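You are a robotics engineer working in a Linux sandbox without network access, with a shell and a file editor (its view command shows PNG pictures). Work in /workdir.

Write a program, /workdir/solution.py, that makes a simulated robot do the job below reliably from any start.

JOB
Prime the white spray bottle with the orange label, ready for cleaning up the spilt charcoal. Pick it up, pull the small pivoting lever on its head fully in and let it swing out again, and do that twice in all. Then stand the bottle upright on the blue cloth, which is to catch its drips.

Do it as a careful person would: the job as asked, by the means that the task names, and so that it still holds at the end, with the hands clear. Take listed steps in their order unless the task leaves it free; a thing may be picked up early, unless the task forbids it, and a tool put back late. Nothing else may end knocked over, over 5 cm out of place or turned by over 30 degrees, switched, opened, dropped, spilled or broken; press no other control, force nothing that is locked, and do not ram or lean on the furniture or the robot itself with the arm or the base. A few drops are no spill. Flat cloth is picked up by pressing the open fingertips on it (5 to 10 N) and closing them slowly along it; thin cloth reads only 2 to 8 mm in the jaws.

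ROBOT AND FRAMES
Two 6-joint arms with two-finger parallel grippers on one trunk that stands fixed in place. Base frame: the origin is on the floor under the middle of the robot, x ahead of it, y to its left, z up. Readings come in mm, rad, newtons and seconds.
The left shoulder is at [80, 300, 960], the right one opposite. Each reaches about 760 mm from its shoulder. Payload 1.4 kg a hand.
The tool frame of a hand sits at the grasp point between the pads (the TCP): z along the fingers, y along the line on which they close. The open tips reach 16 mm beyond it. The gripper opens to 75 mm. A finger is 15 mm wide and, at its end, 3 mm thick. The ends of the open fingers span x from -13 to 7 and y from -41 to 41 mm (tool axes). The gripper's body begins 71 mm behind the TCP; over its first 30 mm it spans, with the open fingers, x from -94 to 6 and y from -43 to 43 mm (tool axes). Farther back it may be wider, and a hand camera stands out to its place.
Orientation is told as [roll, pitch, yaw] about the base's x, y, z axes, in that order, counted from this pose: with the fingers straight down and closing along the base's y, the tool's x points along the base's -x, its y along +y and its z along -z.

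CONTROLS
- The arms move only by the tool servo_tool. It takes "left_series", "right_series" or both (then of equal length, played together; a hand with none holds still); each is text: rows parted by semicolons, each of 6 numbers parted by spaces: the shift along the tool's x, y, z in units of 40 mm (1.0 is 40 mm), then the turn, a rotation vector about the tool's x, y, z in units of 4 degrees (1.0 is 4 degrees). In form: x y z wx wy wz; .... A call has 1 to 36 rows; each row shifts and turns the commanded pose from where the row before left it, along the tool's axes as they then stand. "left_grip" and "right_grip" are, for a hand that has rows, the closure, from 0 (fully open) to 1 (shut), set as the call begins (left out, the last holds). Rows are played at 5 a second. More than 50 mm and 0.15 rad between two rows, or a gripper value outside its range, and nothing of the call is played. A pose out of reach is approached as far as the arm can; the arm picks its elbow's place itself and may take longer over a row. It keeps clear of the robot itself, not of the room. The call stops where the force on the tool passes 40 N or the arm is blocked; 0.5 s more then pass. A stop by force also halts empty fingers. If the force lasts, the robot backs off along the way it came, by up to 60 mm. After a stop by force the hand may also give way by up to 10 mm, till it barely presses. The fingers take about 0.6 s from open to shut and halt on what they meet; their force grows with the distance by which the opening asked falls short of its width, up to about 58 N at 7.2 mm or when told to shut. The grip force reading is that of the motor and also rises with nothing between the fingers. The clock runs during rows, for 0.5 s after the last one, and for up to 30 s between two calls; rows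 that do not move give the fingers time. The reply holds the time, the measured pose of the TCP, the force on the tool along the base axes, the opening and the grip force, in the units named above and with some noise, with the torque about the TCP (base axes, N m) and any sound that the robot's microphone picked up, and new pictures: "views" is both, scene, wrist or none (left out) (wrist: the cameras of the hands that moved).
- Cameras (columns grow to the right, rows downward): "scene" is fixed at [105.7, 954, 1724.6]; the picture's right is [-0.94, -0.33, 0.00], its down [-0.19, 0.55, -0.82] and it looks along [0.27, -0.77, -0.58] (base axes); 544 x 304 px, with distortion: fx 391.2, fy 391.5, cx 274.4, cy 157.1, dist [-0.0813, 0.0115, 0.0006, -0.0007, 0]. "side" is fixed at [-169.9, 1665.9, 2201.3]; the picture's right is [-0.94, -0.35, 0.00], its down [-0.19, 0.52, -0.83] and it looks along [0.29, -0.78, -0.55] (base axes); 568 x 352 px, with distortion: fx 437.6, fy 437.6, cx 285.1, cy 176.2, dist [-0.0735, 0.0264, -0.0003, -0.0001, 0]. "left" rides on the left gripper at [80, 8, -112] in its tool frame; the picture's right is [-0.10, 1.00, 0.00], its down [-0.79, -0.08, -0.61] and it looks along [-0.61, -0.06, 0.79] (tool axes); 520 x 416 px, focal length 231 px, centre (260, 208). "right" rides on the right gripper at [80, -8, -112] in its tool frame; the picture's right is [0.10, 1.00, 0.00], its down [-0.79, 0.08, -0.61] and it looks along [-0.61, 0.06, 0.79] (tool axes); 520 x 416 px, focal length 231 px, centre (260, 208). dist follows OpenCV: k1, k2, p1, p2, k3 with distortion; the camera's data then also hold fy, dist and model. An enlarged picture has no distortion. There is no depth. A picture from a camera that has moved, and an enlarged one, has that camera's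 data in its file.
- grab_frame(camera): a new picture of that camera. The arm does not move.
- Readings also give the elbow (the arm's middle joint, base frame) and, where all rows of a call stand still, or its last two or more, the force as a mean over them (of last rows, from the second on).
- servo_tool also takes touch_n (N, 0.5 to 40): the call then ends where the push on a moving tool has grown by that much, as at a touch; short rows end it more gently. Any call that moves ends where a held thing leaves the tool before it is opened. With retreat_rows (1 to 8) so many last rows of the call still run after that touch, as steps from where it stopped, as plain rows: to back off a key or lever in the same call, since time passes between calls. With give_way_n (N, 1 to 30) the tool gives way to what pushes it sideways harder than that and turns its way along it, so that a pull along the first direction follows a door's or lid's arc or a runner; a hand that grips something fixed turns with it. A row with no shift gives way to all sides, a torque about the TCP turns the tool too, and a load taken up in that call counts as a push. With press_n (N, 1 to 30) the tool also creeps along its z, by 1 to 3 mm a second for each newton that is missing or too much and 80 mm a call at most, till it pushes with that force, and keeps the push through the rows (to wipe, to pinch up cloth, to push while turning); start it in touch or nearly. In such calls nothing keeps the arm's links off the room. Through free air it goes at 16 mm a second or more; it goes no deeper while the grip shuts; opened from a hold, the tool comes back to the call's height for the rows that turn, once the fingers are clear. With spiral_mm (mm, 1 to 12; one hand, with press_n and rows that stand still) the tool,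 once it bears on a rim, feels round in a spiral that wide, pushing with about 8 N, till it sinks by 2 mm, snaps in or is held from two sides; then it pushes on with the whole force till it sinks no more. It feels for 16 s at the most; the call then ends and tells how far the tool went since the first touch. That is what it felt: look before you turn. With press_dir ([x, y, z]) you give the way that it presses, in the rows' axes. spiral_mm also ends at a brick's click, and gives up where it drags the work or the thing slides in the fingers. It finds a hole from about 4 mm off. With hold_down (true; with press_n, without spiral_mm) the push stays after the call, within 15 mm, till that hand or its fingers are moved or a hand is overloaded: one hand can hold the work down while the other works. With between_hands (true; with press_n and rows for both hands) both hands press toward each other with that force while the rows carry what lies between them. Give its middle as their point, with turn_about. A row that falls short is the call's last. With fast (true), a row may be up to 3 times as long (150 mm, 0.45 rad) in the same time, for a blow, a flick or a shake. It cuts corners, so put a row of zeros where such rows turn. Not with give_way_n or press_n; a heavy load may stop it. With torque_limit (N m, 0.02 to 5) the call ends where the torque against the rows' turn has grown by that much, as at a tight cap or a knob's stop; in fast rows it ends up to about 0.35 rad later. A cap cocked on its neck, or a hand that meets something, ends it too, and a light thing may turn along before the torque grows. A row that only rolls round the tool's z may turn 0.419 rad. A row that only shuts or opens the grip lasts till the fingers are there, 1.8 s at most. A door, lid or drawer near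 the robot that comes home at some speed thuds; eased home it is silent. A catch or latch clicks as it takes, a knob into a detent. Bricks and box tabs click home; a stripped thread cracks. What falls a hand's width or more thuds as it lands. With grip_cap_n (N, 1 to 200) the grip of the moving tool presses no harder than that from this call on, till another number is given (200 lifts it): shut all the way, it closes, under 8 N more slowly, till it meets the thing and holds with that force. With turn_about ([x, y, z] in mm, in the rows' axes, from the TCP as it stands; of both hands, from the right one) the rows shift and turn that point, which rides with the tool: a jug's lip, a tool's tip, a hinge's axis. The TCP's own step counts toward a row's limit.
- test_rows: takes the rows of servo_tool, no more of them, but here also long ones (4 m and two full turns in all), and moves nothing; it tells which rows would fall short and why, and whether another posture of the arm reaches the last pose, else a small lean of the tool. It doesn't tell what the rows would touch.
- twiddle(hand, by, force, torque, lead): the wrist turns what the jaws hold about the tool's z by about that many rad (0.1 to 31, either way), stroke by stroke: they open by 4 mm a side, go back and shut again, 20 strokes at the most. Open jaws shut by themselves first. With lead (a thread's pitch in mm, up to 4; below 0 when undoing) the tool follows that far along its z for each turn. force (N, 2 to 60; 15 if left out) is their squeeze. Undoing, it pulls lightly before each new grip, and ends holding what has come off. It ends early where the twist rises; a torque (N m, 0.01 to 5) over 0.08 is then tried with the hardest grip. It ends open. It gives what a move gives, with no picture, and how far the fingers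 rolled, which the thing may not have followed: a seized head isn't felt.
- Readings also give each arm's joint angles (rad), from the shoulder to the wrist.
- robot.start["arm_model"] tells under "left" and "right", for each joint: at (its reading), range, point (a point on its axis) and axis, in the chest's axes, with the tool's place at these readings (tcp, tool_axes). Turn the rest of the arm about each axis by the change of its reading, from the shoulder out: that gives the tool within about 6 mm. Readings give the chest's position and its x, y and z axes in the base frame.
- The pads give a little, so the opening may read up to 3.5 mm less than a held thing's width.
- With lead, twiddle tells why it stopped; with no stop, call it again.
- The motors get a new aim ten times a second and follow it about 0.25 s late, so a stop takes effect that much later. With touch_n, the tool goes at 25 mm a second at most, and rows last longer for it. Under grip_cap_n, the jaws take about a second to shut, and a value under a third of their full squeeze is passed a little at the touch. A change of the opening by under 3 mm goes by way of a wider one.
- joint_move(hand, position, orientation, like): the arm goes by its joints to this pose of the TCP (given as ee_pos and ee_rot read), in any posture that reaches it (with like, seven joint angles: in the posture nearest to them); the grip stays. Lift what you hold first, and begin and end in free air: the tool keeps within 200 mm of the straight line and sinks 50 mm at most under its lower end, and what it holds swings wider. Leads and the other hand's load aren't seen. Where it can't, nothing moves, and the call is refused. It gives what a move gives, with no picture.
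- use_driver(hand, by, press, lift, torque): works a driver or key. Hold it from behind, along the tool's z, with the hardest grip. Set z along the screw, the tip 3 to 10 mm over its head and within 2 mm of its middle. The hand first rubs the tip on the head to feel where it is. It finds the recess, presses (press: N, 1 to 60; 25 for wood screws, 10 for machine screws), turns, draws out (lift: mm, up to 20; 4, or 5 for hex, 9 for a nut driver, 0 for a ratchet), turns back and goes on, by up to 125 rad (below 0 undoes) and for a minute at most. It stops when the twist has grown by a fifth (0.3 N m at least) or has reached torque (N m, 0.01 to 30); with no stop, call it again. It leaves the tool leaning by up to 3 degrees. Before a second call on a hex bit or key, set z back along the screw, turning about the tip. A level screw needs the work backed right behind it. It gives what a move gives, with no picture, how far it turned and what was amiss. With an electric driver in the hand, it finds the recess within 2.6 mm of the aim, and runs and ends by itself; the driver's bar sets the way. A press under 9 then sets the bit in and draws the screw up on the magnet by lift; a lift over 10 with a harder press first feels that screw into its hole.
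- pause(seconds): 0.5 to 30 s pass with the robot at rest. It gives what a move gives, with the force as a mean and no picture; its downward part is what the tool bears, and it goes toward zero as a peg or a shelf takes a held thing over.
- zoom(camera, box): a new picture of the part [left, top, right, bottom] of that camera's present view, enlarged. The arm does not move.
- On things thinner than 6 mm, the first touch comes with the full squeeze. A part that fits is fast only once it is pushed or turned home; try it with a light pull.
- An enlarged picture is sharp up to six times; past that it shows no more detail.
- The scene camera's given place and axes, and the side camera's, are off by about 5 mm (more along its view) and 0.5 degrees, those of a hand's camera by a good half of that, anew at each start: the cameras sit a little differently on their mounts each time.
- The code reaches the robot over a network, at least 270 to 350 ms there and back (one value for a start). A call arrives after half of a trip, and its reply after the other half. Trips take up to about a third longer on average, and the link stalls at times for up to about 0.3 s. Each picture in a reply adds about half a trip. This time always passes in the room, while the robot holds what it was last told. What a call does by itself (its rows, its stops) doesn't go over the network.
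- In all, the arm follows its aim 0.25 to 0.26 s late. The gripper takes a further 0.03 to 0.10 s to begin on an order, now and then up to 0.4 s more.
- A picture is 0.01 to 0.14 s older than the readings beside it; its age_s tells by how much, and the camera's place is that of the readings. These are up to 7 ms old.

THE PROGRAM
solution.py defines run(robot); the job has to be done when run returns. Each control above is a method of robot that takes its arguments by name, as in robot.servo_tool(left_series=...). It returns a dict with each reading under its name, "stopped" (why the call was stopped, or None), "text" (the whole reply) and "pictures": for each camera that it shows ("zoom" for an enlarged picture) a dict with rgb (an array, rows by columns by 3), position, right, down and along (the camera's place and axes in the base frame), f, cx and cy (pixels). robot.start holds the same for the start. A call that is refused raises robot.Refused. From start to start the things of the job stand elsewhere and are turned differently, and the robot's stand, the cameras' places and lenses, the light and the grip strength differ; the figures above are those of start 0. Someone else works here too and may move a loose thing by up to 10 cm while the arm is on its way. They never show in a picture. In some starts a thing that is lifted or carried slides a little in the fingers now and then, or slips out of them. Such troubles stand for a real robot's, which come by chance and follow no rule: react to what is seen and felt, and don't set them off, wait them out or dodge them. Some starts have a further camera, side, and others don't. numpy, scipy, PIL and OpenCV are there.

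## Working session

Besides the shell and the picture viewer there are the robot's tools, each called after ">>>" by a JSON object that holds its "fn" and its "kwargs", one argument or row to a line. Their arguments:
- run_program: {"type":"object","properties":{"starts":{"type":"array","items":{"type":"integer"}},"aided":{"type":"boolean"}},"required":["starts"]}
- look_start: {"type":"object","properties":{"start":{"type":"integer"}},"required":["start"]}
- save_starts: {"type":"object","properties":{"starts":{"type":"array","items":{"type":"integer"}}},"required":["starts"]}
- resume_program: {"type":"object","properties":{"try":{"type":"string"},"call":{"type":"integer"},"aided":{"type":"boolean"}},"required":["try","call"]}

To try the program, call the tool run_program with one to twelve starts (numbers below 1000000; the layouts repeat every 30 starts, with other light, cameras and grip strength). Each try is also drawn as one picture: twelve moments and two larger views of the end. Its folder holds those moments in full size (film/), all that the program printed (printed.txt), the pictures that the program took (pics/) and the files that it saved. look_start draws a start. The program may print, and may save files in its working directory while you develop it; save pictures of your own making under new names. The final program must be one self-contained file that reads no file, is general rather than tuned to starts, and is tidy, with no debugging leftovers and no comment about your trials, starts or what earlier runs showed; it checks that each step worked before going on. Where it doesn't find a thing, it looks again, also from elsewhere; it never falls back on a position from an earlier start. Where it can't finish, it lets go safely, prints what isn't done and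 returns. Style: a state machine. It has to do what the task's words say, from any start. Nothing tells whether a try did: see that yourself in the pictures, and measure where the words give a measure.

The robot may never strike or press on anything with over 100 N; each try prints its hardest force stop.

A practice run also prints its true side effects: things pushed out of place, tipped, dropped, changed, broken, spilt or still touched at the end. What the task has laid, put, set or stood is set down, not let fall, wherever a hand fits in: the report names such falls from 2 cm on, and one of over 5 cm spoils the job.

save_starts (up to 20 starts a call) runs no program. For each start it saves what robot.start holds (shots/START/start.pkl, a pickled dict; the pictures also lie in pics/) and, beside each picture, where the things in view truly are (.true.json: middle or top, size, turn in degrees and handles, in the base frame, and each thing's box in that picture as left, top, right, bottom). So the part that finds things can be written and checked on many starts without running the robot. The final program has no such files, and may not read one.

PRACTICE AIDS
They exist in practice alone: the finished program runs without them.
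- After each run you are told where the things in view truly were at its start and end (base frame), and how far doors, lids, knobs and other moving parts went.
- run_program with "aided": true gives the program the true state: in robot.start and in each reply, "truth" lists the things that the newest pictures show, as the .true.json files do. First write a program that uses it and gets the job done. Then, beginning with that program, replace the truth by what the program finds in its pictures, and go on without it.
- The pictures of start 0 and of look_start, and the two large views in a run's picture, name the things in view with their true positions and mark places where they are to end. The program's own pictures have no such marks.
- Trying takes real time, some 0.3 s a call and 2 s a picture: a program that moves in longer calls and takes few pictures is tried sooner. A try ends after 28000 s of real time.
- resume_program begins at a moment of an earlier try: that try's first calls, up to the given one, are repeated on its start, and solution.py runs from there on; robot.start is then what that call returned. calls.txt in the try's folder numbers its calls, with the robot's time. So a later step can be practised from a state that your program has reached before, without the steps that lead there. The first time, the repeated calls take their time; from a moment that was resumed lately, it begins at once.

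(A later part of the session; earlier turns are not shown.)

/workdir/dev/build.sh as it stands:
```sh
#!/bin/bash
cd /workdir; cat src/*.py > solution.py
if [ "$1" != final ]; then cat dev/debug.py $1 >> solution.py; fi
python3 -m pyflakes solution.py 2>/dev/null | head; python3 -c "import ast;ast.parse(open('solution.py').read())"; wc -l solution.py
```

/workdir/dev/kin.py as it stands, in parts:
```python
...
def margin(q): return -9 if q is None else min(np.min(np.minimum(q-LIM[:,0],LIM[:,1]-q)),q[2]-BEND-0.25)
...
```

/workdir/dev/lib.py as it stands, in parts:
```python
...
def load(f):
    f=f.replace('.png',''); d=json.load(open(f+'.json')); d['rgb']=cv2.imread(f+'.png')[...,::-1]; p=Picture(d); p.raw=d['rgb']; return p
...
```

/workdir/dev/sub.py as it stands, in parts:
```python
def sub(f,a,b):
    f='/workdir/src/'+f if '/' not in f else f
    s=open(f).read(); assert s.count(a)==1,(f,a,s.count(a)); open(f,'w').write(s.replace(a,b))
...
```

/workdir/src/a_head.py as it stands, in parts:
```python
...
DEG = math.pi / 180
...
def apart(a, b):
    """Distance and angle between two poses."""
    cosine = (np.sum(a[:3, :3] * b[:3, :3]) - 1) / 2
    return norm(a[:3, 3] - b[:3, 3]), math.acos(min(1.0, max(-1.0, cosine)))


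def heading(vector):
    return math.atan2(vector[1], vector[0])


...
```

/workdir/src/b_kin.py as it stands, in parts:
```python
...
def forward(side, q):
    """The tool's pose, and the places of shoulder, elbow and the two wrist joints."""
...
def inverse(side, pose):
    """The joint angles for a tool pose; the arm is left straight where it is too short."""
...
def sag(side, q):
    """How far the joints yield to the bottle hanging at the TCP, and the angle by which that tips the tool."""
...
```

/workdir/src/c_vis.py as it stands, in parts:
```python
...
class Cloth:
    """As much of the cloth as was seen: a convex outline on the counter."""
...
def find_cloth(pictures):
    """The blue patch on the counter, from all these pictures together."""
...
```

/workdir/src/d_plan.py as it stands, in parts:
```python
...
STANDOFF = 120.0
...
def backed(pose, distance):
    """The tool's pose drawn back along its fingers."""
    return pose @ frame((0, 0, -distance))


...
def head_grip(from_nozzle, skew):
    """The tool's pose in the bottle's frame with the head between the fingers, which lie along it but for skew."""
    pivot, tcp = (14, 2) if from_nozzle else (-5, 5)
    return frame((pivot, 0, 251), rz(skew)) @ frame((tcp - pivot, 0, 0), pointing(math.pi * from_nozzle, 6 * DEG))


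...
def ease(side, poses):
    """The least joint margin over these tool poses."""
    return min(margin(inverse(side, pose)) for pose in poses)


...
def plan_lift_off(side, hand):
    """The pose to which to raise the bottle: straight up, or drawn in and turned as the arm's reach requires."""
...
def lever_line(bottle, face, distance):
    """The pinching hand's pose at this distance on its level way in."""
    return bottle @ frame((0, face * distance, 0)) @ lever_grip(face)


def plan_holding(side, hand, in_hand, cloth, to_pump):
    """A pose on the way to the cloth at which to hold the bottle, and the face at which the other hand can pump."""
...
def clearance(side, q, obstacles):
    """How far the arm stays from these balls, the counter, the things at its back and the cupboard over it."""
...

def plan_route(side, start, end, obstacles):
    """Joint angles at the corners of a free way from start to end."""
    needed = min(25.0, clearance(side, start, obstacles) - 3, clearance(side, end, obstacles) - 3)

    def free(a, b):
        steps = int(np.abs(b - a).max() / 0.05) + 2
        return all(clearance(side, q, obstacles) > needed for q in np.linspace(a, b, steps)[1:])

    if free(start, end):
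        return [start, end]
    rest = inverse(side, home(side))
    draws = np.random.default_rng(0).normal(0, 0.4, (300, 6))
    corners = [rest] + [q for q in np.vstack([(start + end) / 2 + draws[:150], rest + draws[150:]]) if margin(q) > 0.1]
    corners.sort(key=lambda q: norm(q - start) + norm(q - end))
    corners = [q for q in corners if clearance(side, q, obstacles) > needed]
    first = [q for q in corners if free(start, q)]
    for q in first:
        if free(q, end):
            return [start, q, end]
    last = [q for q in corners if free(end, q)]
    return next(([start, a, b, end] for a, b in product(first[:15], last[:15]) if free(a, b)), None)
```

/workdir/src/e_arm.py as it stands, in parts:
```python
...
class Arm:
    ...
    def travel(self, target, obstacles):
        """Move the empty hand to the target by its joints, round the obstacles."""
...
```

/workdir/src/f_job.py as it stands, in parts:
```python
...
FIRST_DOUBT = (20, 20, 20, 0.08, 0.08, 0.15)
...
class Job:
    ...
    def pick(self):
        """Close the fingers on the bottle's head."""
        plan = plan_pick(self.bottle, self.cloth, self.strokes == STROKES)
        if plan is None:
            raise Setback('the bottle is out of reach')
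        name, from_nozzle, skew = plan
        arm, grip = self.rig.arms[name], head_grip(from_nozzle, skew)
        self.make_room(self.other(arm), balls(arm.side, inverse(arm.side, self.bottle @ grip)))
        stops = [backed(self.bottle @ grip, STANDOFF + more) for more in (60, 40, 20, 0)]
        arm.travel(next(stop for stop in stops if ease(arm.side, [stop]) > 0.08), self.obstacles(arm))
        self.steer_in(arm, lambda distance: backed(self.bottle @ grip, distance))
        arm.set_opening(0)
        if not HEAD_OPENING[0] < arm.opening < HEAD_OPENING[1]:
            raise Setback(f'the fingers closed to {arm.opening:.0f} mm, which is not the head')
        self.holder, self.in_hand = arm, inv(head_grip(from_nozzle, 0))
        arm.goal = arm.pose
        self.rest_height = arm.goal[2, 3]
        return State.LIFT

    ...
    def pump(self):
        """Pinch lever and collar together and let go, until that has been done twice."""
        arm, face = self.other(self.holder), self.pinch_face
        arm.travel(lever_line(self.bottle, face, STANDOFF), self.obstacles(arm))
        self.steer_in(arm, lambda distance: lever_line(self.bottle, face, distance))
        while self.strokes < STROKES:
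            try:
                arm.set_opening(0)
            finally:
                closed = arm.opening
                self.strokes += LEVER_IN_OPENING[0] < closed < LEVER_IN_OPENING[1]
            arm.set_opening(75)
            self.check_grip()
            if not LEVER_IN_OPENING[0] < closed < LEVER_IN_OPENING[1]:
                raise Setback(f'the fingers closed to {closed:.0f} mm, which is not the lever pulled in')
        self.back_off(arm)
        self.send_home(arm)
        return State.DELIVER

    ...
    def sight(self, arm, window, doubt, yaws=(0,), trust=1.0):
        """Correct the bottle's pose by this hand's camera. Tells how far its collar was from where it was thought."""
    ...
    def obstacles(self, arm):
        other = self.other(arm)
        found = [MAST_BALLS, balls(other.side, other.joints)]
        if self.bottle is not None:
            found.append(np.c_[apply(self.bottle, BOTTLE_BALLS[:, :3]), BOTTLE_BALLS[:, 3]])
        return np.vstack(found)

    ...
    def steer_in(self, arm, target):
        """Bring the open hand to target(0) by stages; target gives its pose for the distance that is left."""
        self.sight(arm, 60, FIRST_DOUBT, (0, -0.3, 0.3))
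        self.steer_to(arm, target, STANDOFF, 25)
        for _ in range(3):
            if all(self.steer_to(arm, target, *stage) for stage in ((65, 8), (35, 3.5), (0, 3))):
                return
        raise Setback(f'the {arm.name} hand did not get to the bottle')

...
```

```bash
cd /workdir && cat dev/sub.py dev/debug.py dev/x_moved.py dev/summ2.py && python3 - <<'EOF'
import sys; sys.path.insert(0,'dev')
from sub import sub
f='src/f_job.py'
sub(f,"""        stops = [backed(self.bottle @ grip, STANDOFF + more) for more in (60, 40, 20, 0)]
        arm.travel(next(stop for stop in stops if ease(arm.side, [stop]) > 0.08), self.obstacles(arm))
""","")
sub(f,"""        arm.travel(lever_line(self.bottle, face, STANDOFF), self.obstacles(arm))
""","")
sub(f,"""        self.sight(arm, 60, FIRST_DOUBT, (0, -0.3, 0.3))
""","""        obstacles = self.obstacles(arm)
        arm.travel(plan_first_stop(arm.side, target, obstacles), obstacles)
        self.sight(arm, 100, FIRST_DOUBT, (0, -0.3, 0.3))
""")
sub('src/d_plan.py',"""def plan_route(side, start, end, obstacles):""","""def plan_first_stop(side, target, obstacles):
    \"\"\"The pose on the way in from which to take the first look: as far out as the arm has room for.\"\"\"
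    for more in (60, 40, 20):
        q = inverse(side, target(STANDOFF + more))
        if margin(q) > 0.08 and clearance(side, q, obstacles) > 15:
            return target(STANDOFF + more)
    return target(STANDOFF)


def plan_route(side, start, end, obstacles):""")
EOF
dev/build.sh
```

```text
def sub(f,a,b):
    f='/workdir/src/'+f if '/' not in f else f
    s=open(f).read(); assert s.count(a)==1,(f,a,s.count(a)); open(f,'w').write(s.replace(a,b))
def between(f,a,b,new):
    f='/workdir/src/'+f; s=open(f).read(); i=s.index(a); j=s.index(b,i); open(f,'w').write(s[:i]+new+s[j:])


# ---- development instrumentation
import pickle as _pk
_log=open('log.txt','w')
def L(*a): print(*a,file=_log,flush=True)
def _r(v,n=0): return ' '.join(('%%.%df'%n)%x for x in np.ravel(v))
def _pose(T): return '[%s yaw %.0f dip %.1f roll %.1f]'%(_r(T[:3,3]),heading(T[:,2])/DEG,-math.asin(T[2,2])/DEG,math.asin(T[2,1])/DEG)
def _bot(T): return '[%s yaw %.0f tilt %s]'%(_r(T[:3,3]),heading(T[:,0])/DEG,_r(T[:2,2]/DEG,1)) if T is not None else None
_n=[0]; _last=[0]; _sights=[]
def _truth(r):
    t={x['name']:x for x in r.get('truth',[])} if isinstance(r,dict) else {}
    if 'spray bottle' in t and _last[0]!=(k:=(t['spray bottle']['centre'],t.get('spray bottle trigger',{}).get('now'))):
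        _last[0]=k; L('    TRUE',t['spray bottle']['centre'],t['spray bottle'].get('yaw'),t.get('spray bottle trigger',{}).get('now'))
class _Spy:
    def __init__(s,r): s._r=r; s.start=r.start; s.Refused=r.Refused
    def __getattr__(s,k):
        def f(**a):
            r=getattr(s._r,k)(**a); _n[0]+=1
            if k=='servo_tool':
                h='left' if 'left_series' in a else 'right'; roll,pitch,yaw=r[h+'_ee_rot']
                L('  #%d %.0fs'%(_n[0],r['clock']),h[0],a[h+'_series'].count(';')+1,'rows',a.get(h+'_grip',''),_pose(frame(r[h+'_ee_pos'],rz(yaw)@ry(pitch)@rx(roll)@FINGERS_DOWN)),'open',r['left_opening'],r['right_opening'],'F',_r(r[h+'_wrist_force']),r[h+'_gripper_force'],r['stopped'] or '',[l for l in r['text'].split('\n') if 'sound' in l] or '')
            _truth(r); return r
        return f
def _wrap(cls,name,after=None,before=None):
    old=getattr(cls,name)
    def new(self,*a,**k):
        if before: before(self,*a,**k)
        try: out=old(self,*a,**k)
        except Setback as e:
            if before: L('  SETBACK',e)
            raise
        if after: after(self,out,*a,**k)
        return out
    setattr(cls,name,new)
for _s in State:
    if _s is not State.END: _wrap(Job,_s.name.lower(),before=lambda j,n=_s.name:L(n,'bottle',_bot(j.bottle),'cloth',None if j.cloth is None else _r(j.cloth.middle)))
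_track=track
def track(picture,guess,window,doubt,yaws=(0,)):
    s=_track(picture,guess,window,doubt,yaws); _sights.append((_n[0],guess,s.pose,s.support)); _pk.dump(_sights,open('sights.pkl','wb'))
    L('  #%d sight %.2f moved %s / %.1f'%(_n[0],s.support,_r(apply(s.pose,COLLAR_PLACE)-apply(guess,COLLAR_PLACE)),apart(s.pose,guess)[1]/DEG)); return s
_search=search
def search(picture,stances,**k):
    s=_search(picture,stances,**k); L('  #%d search %d %.2f'%(_n[0],len(stances),s.support),_bot(s.pose)); return s
_wrap(Rig,'__init__',after=lambda r,o,*a:L('offsets',[_r(x.camera_offset,1) for x in r.arms.values()]))
_wrap(Job,'look_from_afar',after=lambda j,o:L('  afar',o,_bot(j.bottle),'room %.0f'%j.cloth.room(j.bottle) if o else ''))
_wrap(Job,'sight',after=lambda j,o,arm,*a,**k:L('     tcp in bottle',_pose(inv(j.bottle)@arm.pose),'bottle',_bot(j.bottle)))
_wrap(Arm,'bear',after=lambda a,o,*x,**k:L('     err',_r(a.pose[:3,3]-a.goal[:3,3]),'%.1f'%(apart(a.pose,a.goal)[1]/DEG),'lead %.0f %.1f'%(apart(a.pose,a.aim)[0],apart(a.pose,a.aim)[1]/DEG),'model %.1f'%(a.load*sag(a.side,inverse(a.side,a.goal))[1]/DEG),'margin %.2f'%margin(a.joints)))
_play=Arm.play; _fr=[]
def _pl(a,poses):
    q0=a.joints; a0=a.aim; _play(a,poses); _fr.append((a.name,a.load,q0,a.joints,inverse(a.side,a0),inverse(a.side,a.aim),len(poses))); _pk.dump(_fr,open('friction.pkl','wb'))
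Arm.play=_pl
def run(robot):
    Job(_Spy(robot)).run()

_init=Job.__init__
def _i(j,robot):
    _init(j,robot); j.cameras=['scene']; j._moved=False
Job.__init__=_i
_afar=Job.look_from_afar
def _a(j):
    out=_afar(j)
    if out and not j._moved:
        j._moved=True; rng=np.random.default_rng(int(j.bottle[0,3]*100))
        for _ in range(20):
            a=rng.uniform(-1.2,1.2); d=rng.uniform(70,100)*np.array([np.cos(a),np.sin(a),0])
            if plan_pick(frame(d)@j.bottle,j.cloth,False): break
        j.bottle=frame(d)@j.bottle; L('  FAKE MOVE',_r(-d))
    return out
Job.look_from_afar=_a
import sys,glob,re,os
import numpy as np
for d in sorted(glob.glob('/workdir/runs/'+sys.argv[1]+'*'),key=lambda d:(d.split('/')[-1][:3],int(d.split('start')[-1]))):
    if not os.path.exists(d+'/log.txt'): continue
    L=open(d+'/log.txt').read().split('\n'); state=''; ev=[]; sup=[]; lead=[]; lift=[]; last=None; F=0; trig=[]; pin=[]; tcp=''; mv=[]
    for l in L:
        m=re.match(r'([A-Z_]+) bottle',l)
        if m: state=m.group(1); ev.append(state[:2].lower() if state not in('RECOVER',) else 'REC')
        m=re.search(r'sight ([\d.]+) moved (\S+) (\S+) (\S+) / ([\d.]+)',l)
        if m: sup.append(float(m.group(1))); mv.append(float(m.group(5)))
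        m=re.search(r'lead \d+ ([\d.]+)',l)
        if m: lead.append(float(m.group(1)))
        m=re.search(r'tcp in bottle \[(.*?)\]',l)
        if m: tcp=m.group(1)
        m=re.search(r'rows 1.0 .* open (\S+) (\S+)',l)
        if m: pin.append('%s(%s)'%(m.group(1) if ' l ' in l else m.group(2),' '.join(tcp.split()[:3])))
        m=re.search(r' F (\S+) (\S+) (\S+)',l)
        if m: F=max(F,np.linalg.norm([float(x) for x in m.groups()]))
        m=re.search(r'TRUE \[(.*?)\] (\S+) (\S+)',l)
        if m:
            p=np.array([float(x) for x in m.group(1).split(',')])
            if last is not None and state in('READY','SURVEY','PICK','RECOVER','PARK') and np.linalg.norm(p-last)>8: ev.append('MOVED%s'%(p-last).astype(int).tolist())
            if m.group(3) not in('None',) and float(m.group(3))>2: trig.append('%s@%d'%(m.group(3),p[2]-1045))
            last=p
        if 'SETBACK' in l: ev.append('<%s>'%l.replace('  SETBACK ','').replace('; the commanded pose is now the measured one','').replace('stopped in ','').replace('the held thing left the tool','slip')[:60])
    print(d.split('/')[-1],' '.join(ev)); print('     sup %s turn %.0f lead %.1f F %.0f trig %s'%(np.round(sorted(sup)[:2],2),max(mv+[0]),max(lead+[0]),F,trig),'grips',' '.join(pin))
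1210 solution.py
```

```bash
cd /workdir && dev/build.sh dev/x_moved.py
```

```text
1226 solution.py
```

>>> {"fn": "run_program", "kwargs": {
  "starts": [93],
  "aided": true
}}

```text
start 93: the program ran to its end; ended at 117 s after 67 calls; force stops 0; side effects: none; picture: runs/024_start93/film.png
truly, at the start (base frame, mm): spray bottle middle [648.0, -121.0, 1045.0], turned -106.0 degrees; spray bottle trigger middle [658.0, -85.0, 1135.0], turned to -0.0 degrees (shut 0.0, open 20.0); face cloth middle [522.0, 78.0, 913.0], its own corners [[391.0, 199.0, 913.0], [399.0, -44.0, 914.0], [645.0, -37.0, 913.0], [637.0, 205.0, 914.0]], 100% lying open; pill box's Monday lid middle [372.0, 446.0, 784.0], turned to -0.0 degrees (shut 0.0, open 125.0); pill box's Tuesday lid middle [398.0, 445.0, 784.0], turned to -0.0 degrees (shut 0.0, open 125.0); pill box's Wednesday lid middle [424.0, 443.0, 784.0], turned to -0.0 degrees (shut 0.0, open 125.0); pill box's Thursday lid middle [450.0, 441.0, 784.0], turned to -0.0 degrees (shut 0.0, open 125.0); pill box's Friday lid middle [476.0, 439.0, 784.0], turned to -0.0 degrees (shut 0.0, open 125.0); pill box middle [450.0, 442.0, 771.0], turned -4.0 degrees; pill box's Saturday lid middle [502.0, 437.0, 784.0], turned to -0.0 degrees (shut 0.0, open 125.0); pill box's Sunday lid middle [528.0, 436.0, 784.0], turned to -0.0 degrees (shut 0.0, open 125.0); kitchen scale tare button middle [400.0, 581.0, 779.0], slid to -0.0 (shut 0.0, open 2.0)
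truly, at the end (base frame, mm): spray bottle middle [515.0, 75.0, 1050.0], turned -120.0 degrees; spray bottle trigger middle [531.0, 102.0, 1142.0], turned to -0.0 degrees (shut 0.0, open 20.0); face cloth middle [523.0, 79.0, 913.0], its own corners [[391.0, 199.0, 913.0], [403.0, -43.0, 914.0], [646.0, -36.0, 913.0], [637.0, 206.0, 914.0]], 100% lying open; pill box's Monday lid middle [372.0, 446.0, 784.0], turned to -0.0 degrees (shut 0.0, open 125.0); pill box's Tuesday lid middle [398.0, 445.0, 784.0], turned to -0.0 degrees (shut 0.0, open 125.0); pill box's Wednesday lid middle [424.0, 443.0, 784.0], turned to -0.0 degrees (shut 0.0, open 125.0); pill box's Thursday lid middle [450.0, 441.0, 784.0], turned to -0.0 degrees (shut 0.0, open 125.0); pill box's Friday lid middle [476.0, 439.0, 784.0], turned to -0.0 degrees (shut 0.0, open 125.0); pill box middle [450.0, 442.0, 771.0], turned -4.0 degrees; pill box's Saturday lid middle [502.0, 437.0, 784.0], turned to -0.0 degrees (shut 0.0, open 125.0); pill box's Sunday lid middle [528.0, 436.0, 784.0], turned to -0.0 degrees (shut 0.0, open 125.0)
truly, parts that move: spray bottle trigger turns from 0 (shut) to 20 (open) degrees: -0 at the start, -0 to 20 on the way, -0 at the end; pill box's Monday lid turns from 0 (shut) to 125 (open) degrees: -0 at the start, -0 to -0 on the way, -0 at the end; pill box's Tuesday lid turns from 0 (shut) to 125 (open) degrees: -0 at the start, -0 to -0 on the way, -0 at the end; pill box's Wednesday lid turns from 0 (shut) to 125 (open) degrees: -0 at the start, -0 to -0 on the way, -0 at the end; pill box's Thursday lid turns from 0 (shut) to 125 (open) degrees: -0 at the start, -0 to -0 on the way, -0 at the end; pill box's Friday lid turns from 0 (shut) to 125 (open)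 degrees: -0 at the start, -0 to -0 on the way, -0 at the end; pill box's Saturday lid turns from 0 (shut) to 125 (open) degrees: -0 at the start, -0 to -0 on the way, -0 at the end; pill box's Sunday lid turns from 0 (shut) to 125 (open) degrees: -0 at the start, -0 to -0 on the way, -0 at the end
LIFT: stopped in row 29 (right hand): the arm was blocked; the commanded pose is now the measured one
Done: the bottle is primed and stands on the cloth.
```

```bash
cd /workdir && python3 dev/summ2.py 024 && cat runs/024_start93/log.txt
```

```text
024_start93 re su pi MOVED[11, 6, 0] li <row 29 (right hand): the arm was blocked> REC MOVED[-27, -27, -6] su pi li pu de su
     sup [0.72 0.75] turn 8 lead 12.0 F 10 trig ['20.0@65', '20.0@64'] grips 24.0(1 -6 253) 24.0(6 -0 248) 52.5(18 3 206) 53.0(18 3 206)
offsets ['-3.6 0.4 7.4', '-0.1 -0.7 -0.0']
READY bottle None cloth None
  #0 search 1 0.92 [645 -129 911 yaw 73 tilt -0.0 0.1]
  #1 2s l 2 rows  [303 328 1029 yaw -2 dip 85.7 roll -0.1] open 74.9 75.1 F 3 0 3 0.1  
    TRUE [648.0, -121.0, 1045.0] -106.0 -0.0
  #2 5s l 12 rows  [321 312 1152 yaw -0 dip 10.2 roll -0.1] open 74.9 75.1 F 1 -1 4 0.0  
  #3 6s r 2 rows  [218 -492 1033 yaw 21 dip 89.7 roll 0.1] open 74.9 75.1 F -2 2 -3 0.0  
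  #4 10s r 14 rows  [319 -312 1151 yaw 0 dip 10.2 roll -0.3] open 74.9 75.1 F -0 -3 1 0.1  
SURVEY bottle [645 -129 911 yaw 73 tilt -0.0 0.1] cloth None
  #5 search 1 0.91 [645 -129 911 yaw 73 tilt -0.0 0.1]
  #6 search 1 0.98 [645 -130 913 yaw 74 tilt -0.2 0.3]
  afar True [645 -130 913 yaw 74 tilt -0.2 0.3] room -133
  FAKE MOVE -44 90 -0
PICK bottle [689 -219 913 yaw 74 tilt -0.2 0.3] cloth 520 70
  #7 15s r 9 rows  [545 -315 1181 yaw 33 dip 6.3 roll 0.2] open 74.9 75.1 F -4 2 -3 0.1  
  #8 sight 0.90 moved -34 92 -9 / 1.9
     tcp in bottle [-213 47 276 yaw -39 dip 6.8 roll 2.3] bottle [660 -132 903 yaw 73 tilt -1.6 1.5]
  #9 18s r 9 rows  [557 -188 1172 yaw 33 dip 5.0 roll -2.5] open 74.9 75.1 F 2 -1 2 0.1  
  #10 sight 0.91 moved -1 3 5 / 0.8
     tcp in bottle [-91 72 264 yaw -40 dip 5.1 roll 0.0] bottle [658 -131 909 yaw 74 tilt -1.4 2.1]
  #11 21s r 4 rows  [605 -156 1169 yaw 33 dip 5.4 roll -2.7] open 74.9 75.1 F -5 -1 -2 0.2  
  #12 sight 0.85 moved 0 1 0 / 0.3
     tcp in bottle [-46 36 259 yaw -40 dip 5.2 roll -0.1] bottle [658 -131 909 yaw 74 tilt -1.3 2.3]
  #13 23s r 3 rows  [630 -141 1166 yaw 34 dip 6.4 roll -2.5] open 74.9 75.1 F -8 -2 -5 0.1  
  #14 sight 0.90 moved -0 1 1 / 0.2
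     tcp in bottle [-25 16 256 yaw -40 dip 6.0 roll 0.0] bottle [657 -131 910 yaw 74 tilt -1.2 2.3]
  #15 25s r 3 rows  [658 -121 1162 yaw 34 dip 6.3 roll -2.8] open 74.9 75.1 F -9 -3 -4 0.1  
  #16 sight 0.86 moved -0 1 0 / 0.7
     tcp in bottle [1 -6 253 yaw -40 dip 6.1 roll -0.4] bottle [657 -130 910 yaw 74 tilt -1.1 2.1]
  #17 28s r 4 rows 1.0 [658 -120 1163 yaw 33 dip 6.2 roll -2.6] open 74.9 24.0 F -3 -1 -0 59.9  
    TRUE [659.0, -115.0, 1045.0] -145.0 -0.0
LIFT bottle [657 -130 910 yaw 74 tilt -1.1 2.1] cloth 520 70
  #18 36s r 29 rows  [563 -30 1172 yaw 60 dip 13.7 roll 3.2] open 74.9 24.0 F 1 1 -7 60.0 stopped in row 29 (right hand): the arm was blocked; the commanded pose is now the measured one 
    TRUE [542.0, -33.0, 1053.0] -120.0 -0.0
  SETBACK stopped in row 29 (right hand): the arm was blocked; the commanded pose is now the measured one
RECOVER bottle [657 -130 910 yaw 74 tilt -1.1 2.1] cloth 520 70
  #19 38s r 4 rows 0.0 [566 -28 1209 yaw 59 dip 8.0 roll -1.7] open 74.9 75.0 F 1 1 1 0.0  
    TRUE [515.0, -60.0, 1047.0] -122.0 -0.0
  #20 41s r 9 rows  [502 -130 1222 yaw 59 dip 6.3 roll -3.2] open 74.9 75.0 F 5 0 3 0.1  
  #21 44s r 10 rows  [319 -312 1154 yaw 1 dip 8.3 roll -0.0] open 74.9 75.0 F 1 0 2 0.1  
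SURVEY bottle [657 -130 910 yaw 74 tilt -1.1 2.1] cloth 520 70
  #22 search 1 0.91 [513 -74 910 yaw 56 tilt 0.0 -0.3]
  #23 search 1 0.88 [517 -69 914 yaw 57 tilt -1.2 -1.4]
  afar True [517 -69 914 yaw 57 tilt -1.2 -1.4] room -62
PICK bottle [517 -69 914 yaw 57 tilt -1.2 -1.4] cloth 519 72
  #24 48s r 9 rows  [413 -222 1171 yaw 56 dip 4.6 roll 1.0] open 74.9 75.0 F -2 1 -2 0.1  
  #25 sight 0.97 moved 13 10 -3 / 3.0
     tcp in bottle [-189 11 276 yaw -2 dip 9.1 roll 1.3] bottle [536 -50 911 yaw 58 tilt -2.8 -3.6]
  #26 51s r 6 rows  [462 -165 1166 yaw 58 dip 1.2 roll -1.1] open 74.9 75.0 F -4 0 -1 0.0  
  #27 sight 0.97 moved -0 3 2 / 1.3
     tcp in bottle [-118 -4 262 yaw 1 dip 5.2 roll -1.2] bottle [533 -48 912 yaw 57 tilt -2.0 -3.5]
  #28 54s r 4 rows  [490 -113 1169 yaw 57 dip 1.8 roll -0.2] open 74.9 75.0 F -4 -1 -2 0.1  
  #29 sight 0.95 moved -2 -3 -1 / 1.1
     tcp in bottle [-55 2 262 yaw -1 dip 5.6 roll 0.1] bottle [531 -53 912 yaw 58 tilt -2.2 -3.1]
  #30 56s r 2 rows  [506 -94 1161 yaw 58 dip 2.6 roll -0.1] open 74.9 75.0 F -4 -1 -2 0.0  
  #31 sight 0.90 moved -0 1 -0 / 0.8
     tcp in bottle [-32 -2 252 yaw -1 dip 6.6 roll 0.3] bottle [532 -52 912 yaw 59 tilt -2.5 -3.1]
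  #32 57s r 1 rows  [505 -90 1163 yaw 59 dip 2.3 roll -0.2] open 74.9 75.0 F 0 -0 -1 0.0  
  #33 sight 0.88 moved -0 -0 0 / 0.1
     tcp in bottle [-28 1 254 yaw 0 dip 6.3 roll 0.2] bottle [531 -52 912 yaw 59 tilt -2.4 -3.3]
  #34 59s r 3 rows  [523 -62 1160 yaw 59 dip 2.2 roll -0.5] open 74.9 75.0 F -7 -3 -4 0.1  
  #35 sight 0.86 moved -0 -1 0 / 1.0
     tcp in bottle [6 -0 248 yaw -0 dip 6.8 roll -0.1] bottle [532 -51 913 yaw 59 tilt -2.7 -3.7]
  #36 62s r 4 rows 1.0 [524 -62 1163 yaw 58 dip 1.8 roll -0.5] open 74.9 24.0 F -3 -1 -0 60.0  
LIFT bottle [532 -51 913 yaw 59 tilt -2.7 -3.7] cloth 519 72
  #37 67s r 16 rows  [513 -52 1227 yaw 60 dip 1.5 roll -1.3] open 74.9 23.9 F -0 -0 -7 60.0  
    TRUE [505.0, -51.0, 1109.0] -121.0 -0.0
     err -4 -4 3 0.9 lead 64 12.0 model 12.8 margin 0.78
  #38 sight 0.88 moved -2 -2 0 / 1.3
     tcp in bottle [8 -0 250 yaw -1 dip 7.2 roll -0.1] bottle [526 -40 978 yaw 61 tilt -3.9 -4.3]
PUMP bottle [526 -40 978 yaw 61 tilt -3.9 -4.3] cloth 519 72
  #39 71s l 13 rows  [359 50 1183 yaw -32 dip -24.5 roll 5.7] open 74.9 23.9 F -1 2 2 0.1  
  #40 sight 0.80 moved -55 9 65 / 8.2
     tcp in bottle [35 141 160 yaw -92 dip -16.7 roll 4.9] bottle [483 -59 1043 yaw 60 tilt -7.1 3.2]
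  #41 74s l 4 rows  [360 27 1229 yaw -31 dip -31.1 roll 1.0] open 74.9 23.9 F -2 4 -2 0.0  
  #42 sight 0.80 moved 3 -1 -3 / 0.8
     tcp in bottle [16 126 207 yaw -91 dip -23.6 roll 0.9] bottle [484 -62 1040 yaw 60 tilt -6.5 3.6]
  #43 76s l 4 rows  [410 1 1236 yaw -30 dip -30.9 roll -0.2] open 74.9 23.9 F -4 3 -1 0.0  
  #44 sight 0.79 moved 2 -0 -9 / 0.6
     tcp in bottle [18 70 216 yaw -90 dip -23.4 roll -0.6] bottle [486 -61 1031 yaw 61 tilt -6.7 3.3]
  #45 78s l 2 rows  [414 -2 1223 yaw -29 dip -30.1 roll 0.0] open 74.9 23.9 F 0 0 0 0.1  
    TRUE [506.0, -51.0, 1109.0] -120.0 -0.0
  #46 sight 0.77 moved -2 -1 -1 / 0.5
     tcp in bottle [19 64 203 yaw -89 dip -22.1 roll -0.4] bottle [486 -62 1030 yaw 61 tilt -7.1 3.4]
  #47 80s l 3 rows  [434 -17 1229 yaw -29 dip -31.3 roll 0.2] open 74.9 23.9 F -5 3 -3 0.1  
  #48 sight 0.77 moved 1 1 -4 / 0.4
     tcp in bottle [16 39 209 yaw -90 dip -23.4 roll -0.5] bottle [486 -61 1027 yaw 61 tilt -7.2 3.2]
  #49 82s l 2 rows  [436 -15 1223 yaw -29 dip -30.6 roll 0.8] open 74.9 23.9 F 1 -0 2 0.1  
    TRUE [506.0, -50.0, 1109.0] -120.0 -0.0
  #50 sight 0.75 moved 0 1 0 / 0.3
     tcp in bottle [18 39 203 yaw -90 dip -22.7 roll 0.4] bottle [486 -61 1027 yaw 61 tilt -7.1 3.4]
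  #51 84s l 3 rows  [468 -34 1228 yaw -29 dip -30.9 roll 0.5] open 74.9 23.9 F -4 4 -0 0.1  
    TRUE [507.0, -51.0, 1109.0] -121.0 -0.0
  #52 sight 0.72 moved 1 -3 -5 / 1.6
     tcp in bottle [18 3 206 yaw -89 dip -22.5 roll -0.1] bottle [489 -63 1025 yaw 60 tilt -7.6 3.4]
  #53 87s l 4 rows 1.0 [466 -38 1228 yaw -30 dip -30.9 roll 0.4] open 52.5 23.9 F -3 1 1 59.3  
    TRUE [507.0, -50.0, 1110.0] -121.0 20.0
  #54 89s l 4 rows 0.0 [469 -33 1229 yaw -29 dip -31.0 roll 0.3] open 74.8 23.9 F -2 2 -1 0.1  
    TRUE [507.0, -51.0, 1109.0] -121.0 -0.0
  #55 91s l 4 rows 1.0 [466 -39 1229 yaw -30 dip -30.9 roll 0.0] open 53.0 23.9 F -2 0 0 59.4  
    TRUE [506.0, -49.0, 1109.0] -120.0 20.0
  #56 93s l 4 rows 0.0 [469 -34 1229 yaw -29 dip -30.9 roll 0.0] open 75.0 23.9 F -1 1 -1 0.0  
    TRUE [506.0, -51.0, 1108.0] -121.0 -0.0
  #57 96s l 9 rows  [363 25 1228 yaw -29 dip -30.9 roll 0.3] open 75.0 23.9 F 4 -3 2 0.0  
  #58 99s l 13 rows  [324 310 1147 yaw -1 dip 10.1 roll 0.1] open 75.0 23.9 F -0 0 -1 0.1  
DELIVER bottle [489 -63 1025 yaw 60 tilt -7.6 3.4] cloth 519 72
  #59 sight 0.88 moved -0 0 0 / 0.2
     tcp in bottle [8 -1 250 yaw -1 dip 7.2 roll -0.1] bottle [526 -40 977 yaw 61 tilt -3.8 -4.1]
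  #61 106s r 26 rows  [521 72 1166 yaw 60 dip 1.3 roll -1.4] open 75.0 23.9 F -7 -4 -4 59.8  
    TRUE [515.0, 74.0, 1050.0] -120.0 -0.0
     err 1 -1 7 1.0 lead 7 1.0 model 0.0 margin 0.91
  #62 108s r 2 rows  [522 71 1167 yaw 60 dip 1.2 roll -1.6] open 75.0 23.9 F -3 -0 -2 60.0  
     err 0 -1 1 0.2 lead 1 0.2 model 0.0 margin 0.91
  #63 110s r 4 rows 0.0 [522 71 1167 yaw 60 dip 1.2 roll -1.7] open 75.0 75.1 F 0 1 -1 0.0  
    TRUE [515.0, 75.0, 1050.0] -120.0 -0.0
  #64 112s r 9 rows  [464 -33 1169 yaw 60 dip 1.1 roll -2.1] open 75.0 75.1 F 5 2 3 0.1  
  #65 116s r 10 rows  [321 -312 1154 yaw 0 dip 8.7 roll -0.2] open 75.0 75.1 F 0 -1 0 0.1  
SURVEY bottle [536 84 918 yaw 61 tilt -4.2 -4.4] cloth 521 73
  #66 search 1 0.81 [512 64 910 yaw 60 tilt -0.0 -0.8]
  #67 search 1 0.92 [514 70 916 yaw 60 tilt -1.1 -2.3]
  afar True [514 70 916 yaw 60 tilt -1.1 -2.3] room 78
```

View /workdir/runs/024_start93/film.png

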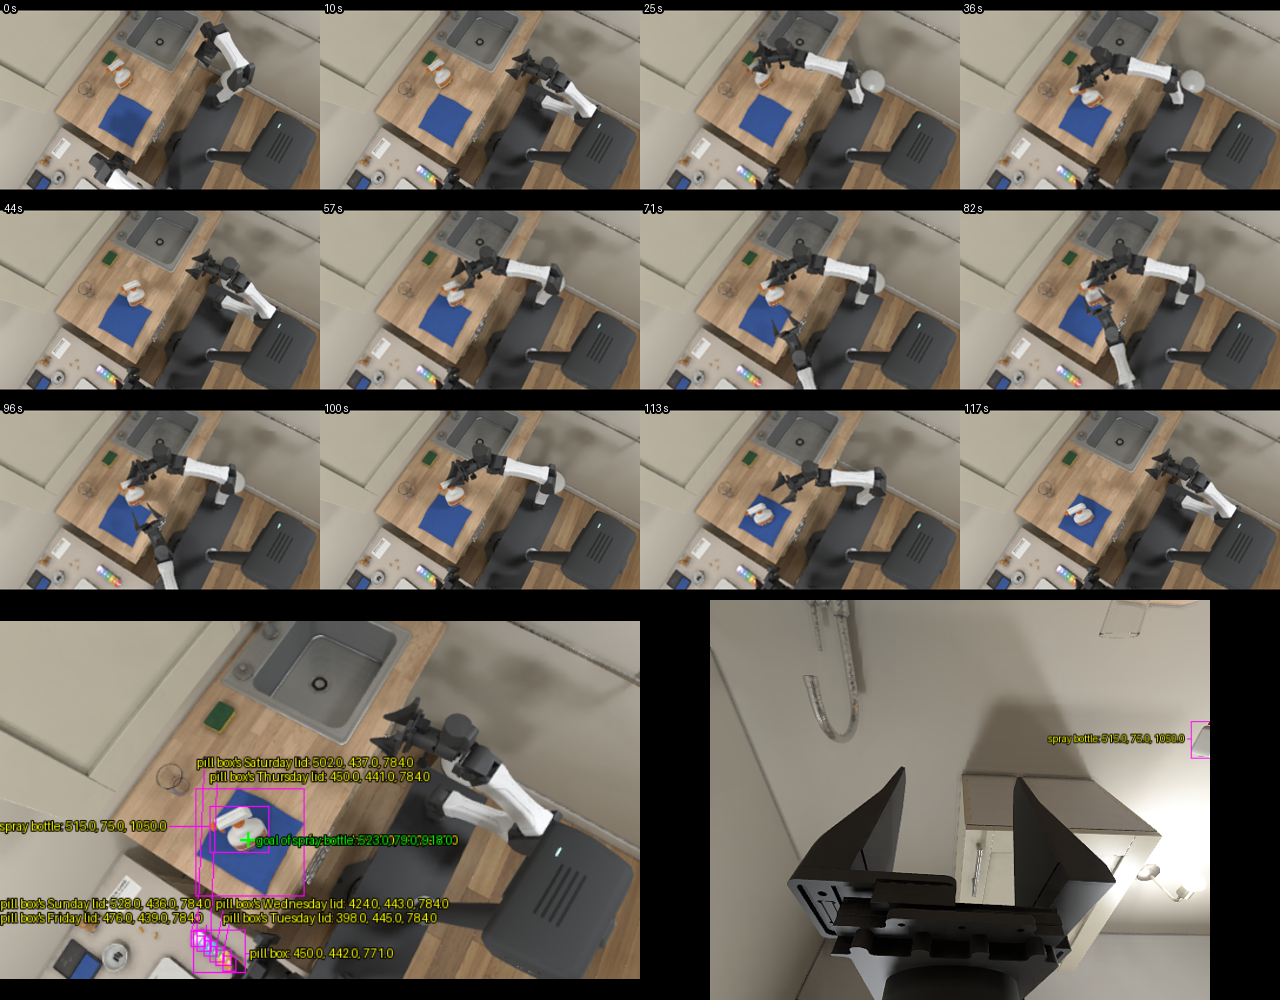

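```bash
cd /workdir && cat dev/lib.py | head -40; sed -n 18,22p runs/024_start93/calls.txt | cut -c1-2500; grep -l "blocked" runs/*/log.txt | tail -20
```

```text
import json,glob,time,sys,os
exec(''.join(open('/workdir/src/'+f).read() for f in sorted(os.listdir('/workdir/src')) if f.endswith('.py')))
def load(f):
    f=f.replace('.png',''); d=json.load(open(f+'.json')); d['rgb']=cv2.imread(f+'.png')[...,::-1]; p=Picture(d); p.raw=d['rgb']; return p
def draw(pic,pose,z=2):
    im=cv2.resize(np.ascontiguousarray(pic.raw[...,::-1]),None,fx=z,fy=z,interpolation=cv2.INTER_CUBIC)
    if pose is not None:
        pts,n,s=visible_edges(pic,pose,2.0)
        for q,k in zip(pic.project(apply(pose,pts)),s): cv2.circle(im,tuple(np.round((q+.5)*z-.5).astype(int)),1,(255,255,0) if k else (0,200,0),-1)
    return im
def lay(i):
    th={}
    for f in glob.glob(f'/workdir/shots/{i%30}/pics/*.true.json'):
        for t in json.load(open(f))['things']: th.setdefault(t['name'],t)
    b=th['spray bottle']; n=np.radians(b['yaw']+180)
    return frame(np.r_[b['centre'][:2],910],rz(n))@frame([-2.5,0,0]),np.array(th['face cloth']['centre'][:2])
18 35.7 s servo_tool
19 37.9 s servo_tool
20 40.7 s servo_tool
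21 43.6 s servo_tool
22 43.9 s grab_frame
runs/013_start47/log.txt
runs/024_start93/log.txt
```

```bash
cd /workdir && ls runs/024_start93 && cat > dev/t_blk.py <<'EOF'
exec(open('/workdir/dev/lib.py').read())
import pickle
fr=pickle.load(open('/workdir/runs/024_start93/friction.pkl','rb'))
k=[i for i,f in enumerate(fr) if f[0]=='right']
# last right move before lift
q=fr[8][3]; print([ (i,f[0],f[1],f[6]) for i,f in enumerate(fr)][:14])
goal=forward(-1,q)[0]; print(goal[:3,3])
c=np.array([[391,199],[399,-44],[645,-37],[637,205]],np.float32)+np.float32([0,-8])
cloth=Cloth(c)
up=plan_lift_off(-1,goal)
pose,face=plan_holding(-1,up,inv(head_grip(False,0)),cloth,True)
for P in (up,pose):
    q=inverse(-1,P); b,a=sag(-1,q); aim=forward(-1,q-b)[0]
    print(P[:3,3].round(),heading(P[:,2])/DEG,'sag',a/DEG,(b/DEG).round(1),'lead',apart(P,aim)[0],apart(P,aim)[1]/DEG,'q',q.round(2),margin(q-b))
EOF
python3 dev/t_blk.py; grep -B3 -A3 blocked runs/013_start47/log.txt; grep -h "lead" runs/02*/log.txt runs/01[5-9]*/log.txt | awk '$9>10' | sort -k8 -n | tail -30
```

```text
calls.txt
film
film.png
friction.pkl
log.txt
pics
printed.txt
sights.pkl
solution.py
[(0, 'left', 0.0, 2), (1, 'left', 0.0, 12), (2, 'right', 0.0, 2), (3, 'right', 0.0, 14), (4, 'right', 0.0, 9), (5, 'right', 0.0, 9), (6, 'right', 0.0, 4), (7, 'right', 0.0, 3), (8, 'right', 0.0, 3), (9, 'right', 0.0, 9), (10, 'right', 0.0, 10), (11, 'right', 0.0, 9), (12, 'right', 0.0, 6), (13, 'right', 0.0, 4)]
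[ 658.  -121.2 1162.2]
[ 658. -121. 1207.] 33.65093687744533 sag 14.667894034583137 [-0.   3.4  2.1  9.2  0.3  0.1] lead 89.32869002372402 14.668080867553288 q [ 0.2   0.59  0.82  0.28  1.18 -0.09] 0.29373962915808427
[ 556.  -47. 1224.] 59.99999999999999 sag 12.772135418054775 [-0.   3.   1.9  7.8  0.7  0.1] lead 68.79873180152929 12.772434984426509 q [ 0.27  0.4   1.03  0.3   0.8  -0.16] 0.5045818745058205
  #22 32s r 4 rows 1.0 [519 -169 1167 yaw 23 dip 4.0 roll -0.2] open 74.9 23.9 F 3 2 1 58.2  
    TRUE [524.0, -163.0, 1045.0] 22.0 -0.0
LIFT bottle [529 -165 917 yaw -157 tilt -1.8 -0.6] cloth 570 133
  #23 35s r 12 rows  [518 -168 1167 yaw 23 dip 3.9 roll -0.3] open 74.9 23.9 F -0 1 0 58.0 stopped in row 12 (right hand): the arm was blocked; the commanded pose is now the measured one 
    TRUE [524.0, -163.0, 1045.0] 22.0 -0.0
  SETBACK stopped in row 12 (right hand): the arm was blocked; the commanded pose is now the measured one
RECOVER bottle [529 -165 917 yaw -157 tilt -1.8 -0.6] cloth 570 133
  #24 37s r 4 rows 0.0 [518 -168 1168 yaw 23 dip 3.7 roll -0.2] open 74.9 75.2 F -0 1 -0 0.0  
    TRUE [524.0, -162.0, 1045.0] 22.0 -0.0
--
  #38 57s r 4 rows 1.0 [520 -165 1172 yaw 24 dip 4.1 roll -0.3] open 74.9 23.9 F -2 -1 0 58.6  
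    TRUE [524.0, -163.0, 1045.0] 22.0 -0.0
LIFT bottle [528 -163 917 yaw -156 tilt -1.7 -0.7] cloth 570 133
  #39 61s r 12 rows  [520 -165 1172 yaw 24 dip 4.1 roll -0.4] open 74.9 23.9 F 0 -0 0 57.8 stopped in row 12 (right hand): the arm was blocked; the commanded pose is now the measured one 
    TRUE [524.0, -162.0, 1045.0] 22.0 -0.0
  SETBACK stopped in row 12 (right hand): the arm was blocked; the commanded pose is now the measured one
RECOVER bottle [528 -163 917 yaw -156 tilt -1.7 -0.7] cloth 570 133
  #40 63s r 4 rows 0.0 [520 -164 1172 yaw 24 dip 4.1 roll -0.4] open 74.9 74.6 F 0 -0 -0 0.0  
    TRUE [524.0, -162.0, 1045.0] 22.0 -0.0
--
  #75 115s r 4 rows 1.0 [499 -168 1169 yaw 22 dip 4.2 roll -0.3] open 74.9 23.7 F -3 -1 0 57.4  
    TRUE [503.0, -166.0, 1045.0] 20.0 -0.0
LIFT bottle [503 -167 916 yaw -158 tilt -0.9 -0.3] cloth 570 133
  #76 119s r 12 rows  [499 -168 1169 yaw 22 dip 4.1 roll -0.4] open 74.9 23.7 F 0 -1 -0 57.5 stopped in row 12 (right hand): the arm was blocked; the commanded pose is now the measured one 
    TRUE [503.0, -166.0, 1045.0] 21.0 -0.0
  SETBACK stopped in row 12 (right hand): the arm was blocked; the commanded pose is now the measured one
RECOVER bottle [503 -167 916 yaw -158 tilt -0.9 -0.3] cloth 570 133
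  #77 122s r 4 rows 0.0 [499 -168 1170 yaw 22 dip 4.0 roll -0.5] open 74.9 75.3 F 1 0 0 0.0  
    TRUE [502.0, -166.0, 1045.0] 21.0 -0.0
     err -2 -2 -0 0.3 lead 72 13.0 model 12.7 margin 0.18
     err -2 3 1 0.4 lead 68 13.0 model 12.9 margin 0.78
     err -4 -0 -15 0.5 lead 87 13.0 model 12.9 margin 0.58
     err 1 -4 0 0.9 lead 75 13.0 model 13.0 margin 0.26
     err 6 -3 -18 2.1 lead 76 13.0 model 10.9 margin 0.45
     err -2 -1 2 0.5 lead 70 13.1 model 12.8 margin 0.35
     err -2 -3 -1 0.9 lead 70 13.1 model 12.5 margin 0.30
     err -2 4 1 0.5 lead 70 13.1 model 12.8 margin 0.44
     err -3 1 -3 0.6 lead 72 13.1 model 12.8 margin 0.65
     err -5 -2 -1 0.7 lead 70 13.1 model 12.8 margin 0.65
     err -2 -3 -3 1.0 lead 67 13.2 model 12.3 margin 0.72
     err -3 -1 -1 1.0 lead 73 13.2 model 12.7 margin 0.32
     err -2 -1 -4 0.5 lead 76 13.3 model 12.8 margin 0.31
     err -2 3 -2 0.7 lead 74 13.3 model 12.7 margin 0.38
     err 0 -3 -1 0.8 lead 74 13.3 model 13.0 margin 0.35
     err 0 -3 -3 0.9 lead 71 13.3 model 12.9 margin 0.82
     err 1 -4 5 0.8 lead 69 13.3 model 13.0 margin 0.36
     err 1 -0 -4 0.6 lead 77 13.4 model 12.9 margin 0.36
     err 4 2 -8 0.8 lead 77 13.5 model 12.8 margin 0.56
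     err 4 -1 -13 1.1 lead 82 13.9 model 12.8 margin 0.60
     err -3 2 -2 1.2 lead 75 14.0 model 12.9 margin 0.31
     err 4 -1 -10 1.2 lead 84 14.1 model 12.9 margin 0.33
     err 0 1 -12 1.6 lead 79 14.3 model 12.8 margin 0.85
     err 4 0 -12 1.5 lead 83 14.3 model 12.9 margin 0.56
     err 3 0 -11 1.7 lead 81 14.5 model 12.8 margin 0.67
     err 4 0 -13 2.1 lead 82 14.8 model 12.8 margin 0.82
     err 8 -1 -12 2.1 lead 85 14.8 model 12.9 margin 0.66
     err 3 -5 -18 2.0 lead 90 14.9 model 12.9 margin 0.54
     err 4 0 -16 2.4 lead 88 15.1 model 12.8 margin 0.57
     err 6 -1 -18 2.4 lead 88 15.3 model 12.9 margin 0.70
```

```bash
cd /workdir && ls runs/024_start93/pics | head -30; cat dev/x_block.py | head -40; cat >> dev/t_blk.py <<'EOF'
print('--- real cloth')
f=sorted(glob.glob('/workdir/runs/024_start93/pics/*scene.png'))
for g in f[:2]:
    cloth=find_cloth([load(g)]); print(g,cloth.middle,cloth.near_edge)
    pose,face=plan_holding(-1,up,inv(head_grip(False,0)),cloth,True)
    P=pose; q=inverse(-1,P); b,a=sag(-1,q); aim=forward(-1,q-b)[0]
    print(P[:3,3].round(),heading(P[:,2])/DEG,'sag',a/DEG,(b/DEG).round(1),'lead',apart(P,aim)[0],apart(P,aim)[1]/DEG,'q',q.round(2),margin(q-b))
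print(repr(fr[8][5]),repr(fr[8][3]))
EOF
python3 dev/t_blk.py
```

```text
000_left.json
000_left.png
000_right.json
000_right.png
000_scene.json
000_scene.png
000_side.json
000_side.png
006_scene.json
006_scene.png
007_zoom.json
007_zoom.png
009_right.json
009_right.png
012_right.json
012_right.png
014_right.json
014_right.png
016_right.json
016_right.png
019_right.json
019_right.png
027_scene.json
027_scene.png
028_zoom.json
028_zoom.png
030_right.json
030_right.png
033_right.json
033_right.png
def run(robot):
    rig=Rig(robot); a=rig.arms['right']
    def cmd(goal,load,mode):
        q=inverse(-1,goal); bend,drop=sag(-1,q)
        if mode=='sag': return forward(-1,q-load*bend)[0]
        if mode=='z': return raised(goal,load*drop)
        if mode=='arm': return forward(-1,q-load*bend*[1,2,2,0,0,0])[0]
    def test(label,mode,calls):
        goal=a.pose; load=0
        for steps in calls:
            loads=load+np.r_[0,np.cumsum(steps)]; poses=[cmd(goal,l,mode) for l in loads]
            try: a.play(poses)
            except Setback as e:
                k=int(str(e).split('row ')[1].split()[0]); p=poses[k]
                print(label,'BLOCK row',k,'of',len(steps),'load %.2f lead %.0f %.1f'%(loads[k],apart(p,a.pose)[0],apart(p,a.pose)[1]/DEG),np.round((a.joints-inverse(-1,p))/DEG,1),'moved %.1f %.1f'%(apart(goal,a.pose)[0],apart(goal,a.pose)[1]/DEG)); return
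            load=loads[-1]
        p=poses[-1]; print(label,'ok load %.2f lead %.0f %.1f'%(load,apart(p,a.pose)[0],apart(p,a.pose)[1]/DEG),np.round((a.joints-inverse(-1,p))/DEG,1))
        for l in np.linspace(load,0,6)[1:]: a.play([cmd(goal,load,mode),cmd(goal,l,mode)]); load=l
    test('single','sag',[[-.1]]*15)
    test('double','sag',[[-.05]*2]*15)
    test('triple','sag',[[-.033]*3]*15)
    test('slow','sag',[[-1.5/36]*36])
    test('slow2','sag',[[-.3]*2,[-.6/36]*36])
    test('quick','sag',[[-.15]*10])
    test('zeros','sag',[[-.3]]*4+[[0]*8])
    test('z','z',[[-1.7/36]*36])
    test('arm','arm',[[-1.5/36]*36])
[(0, 'left', 0.0, 2), (1, 'left', 0.0, 12), (2, 'right', 0.0, 2), (3, 'right', 0.0, 14), (4, 'right', 0.0, 9), (5, 'right', 0.0, 9), (6, 'right', 0.0, 4), (7, 'right', 0.0, 3), (8, 'right', 0.0, 3), (9, 'right', 0.0, 9), (10, 'right', 0.0, 10), (11, 'right', 0.0, 9), (12, 'right', 0.0, 6), (13, 'right', 0.0, 4)]
[ 658.  -121.2 1162.2]
[ 658. -121. 1207.] 33.65093687744533 sag 14.667894034583137 [-0.   3.4  2.1  9.2  0.3  0.1] lead 89.32869002372402 14.668080867553288 q [ 0.2   0.59  0.82  0.28  1.18 -0.09] 0.29373962915808427
[ 556.  -47. 1224.] 59.99999999999999 sag 12.772135418054775 [-0.   3.   1.9  7.8  0.7  0.1] lead 68.79873180152929 12.772434984426509 q [ 0.27  0.4   1.03  0.3   0.8  -0.16] 0.5045818745058205
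--- real cloth
/workdir/runs/024_start93/pics/000_scene.png [520.1472168   69.97355652] 392.86212158203125
[ 558.  -50. 1224.] 59.99999999999999 sag 12.73193574899789 [-0.   3.   1.9  7.8  0.7  0.1] lead 68.49639432314245 12.732236135091828 q [ 0.26  0.4   1.02  0.3   0.79 -0.16] 0.4968293567013854
/workdir/runs/024_start93/pics/006_scene.png [519.7276001  69.9618988] 392.86212158203125
[ 558.  -50. 1224.] 59.99999999999999 sag 12.73177330849425 [-0.   3.   1.9  7.8  0.7  0.1] lead 68.4948039003339 12.73207369733133 q [ 0.26  0.4   1.02  0.3   0.79 -0.16] 0.49684905931088974
array([ 0.19610823,  0.53143851,  1.11985271,  0.05266966,  1.1881428 ,
       -0.08610858]) array([ 0.19582   ,  0.51710736,  1.12057369,  0.05283876,  1.18182407,
       -0.09393864])
```

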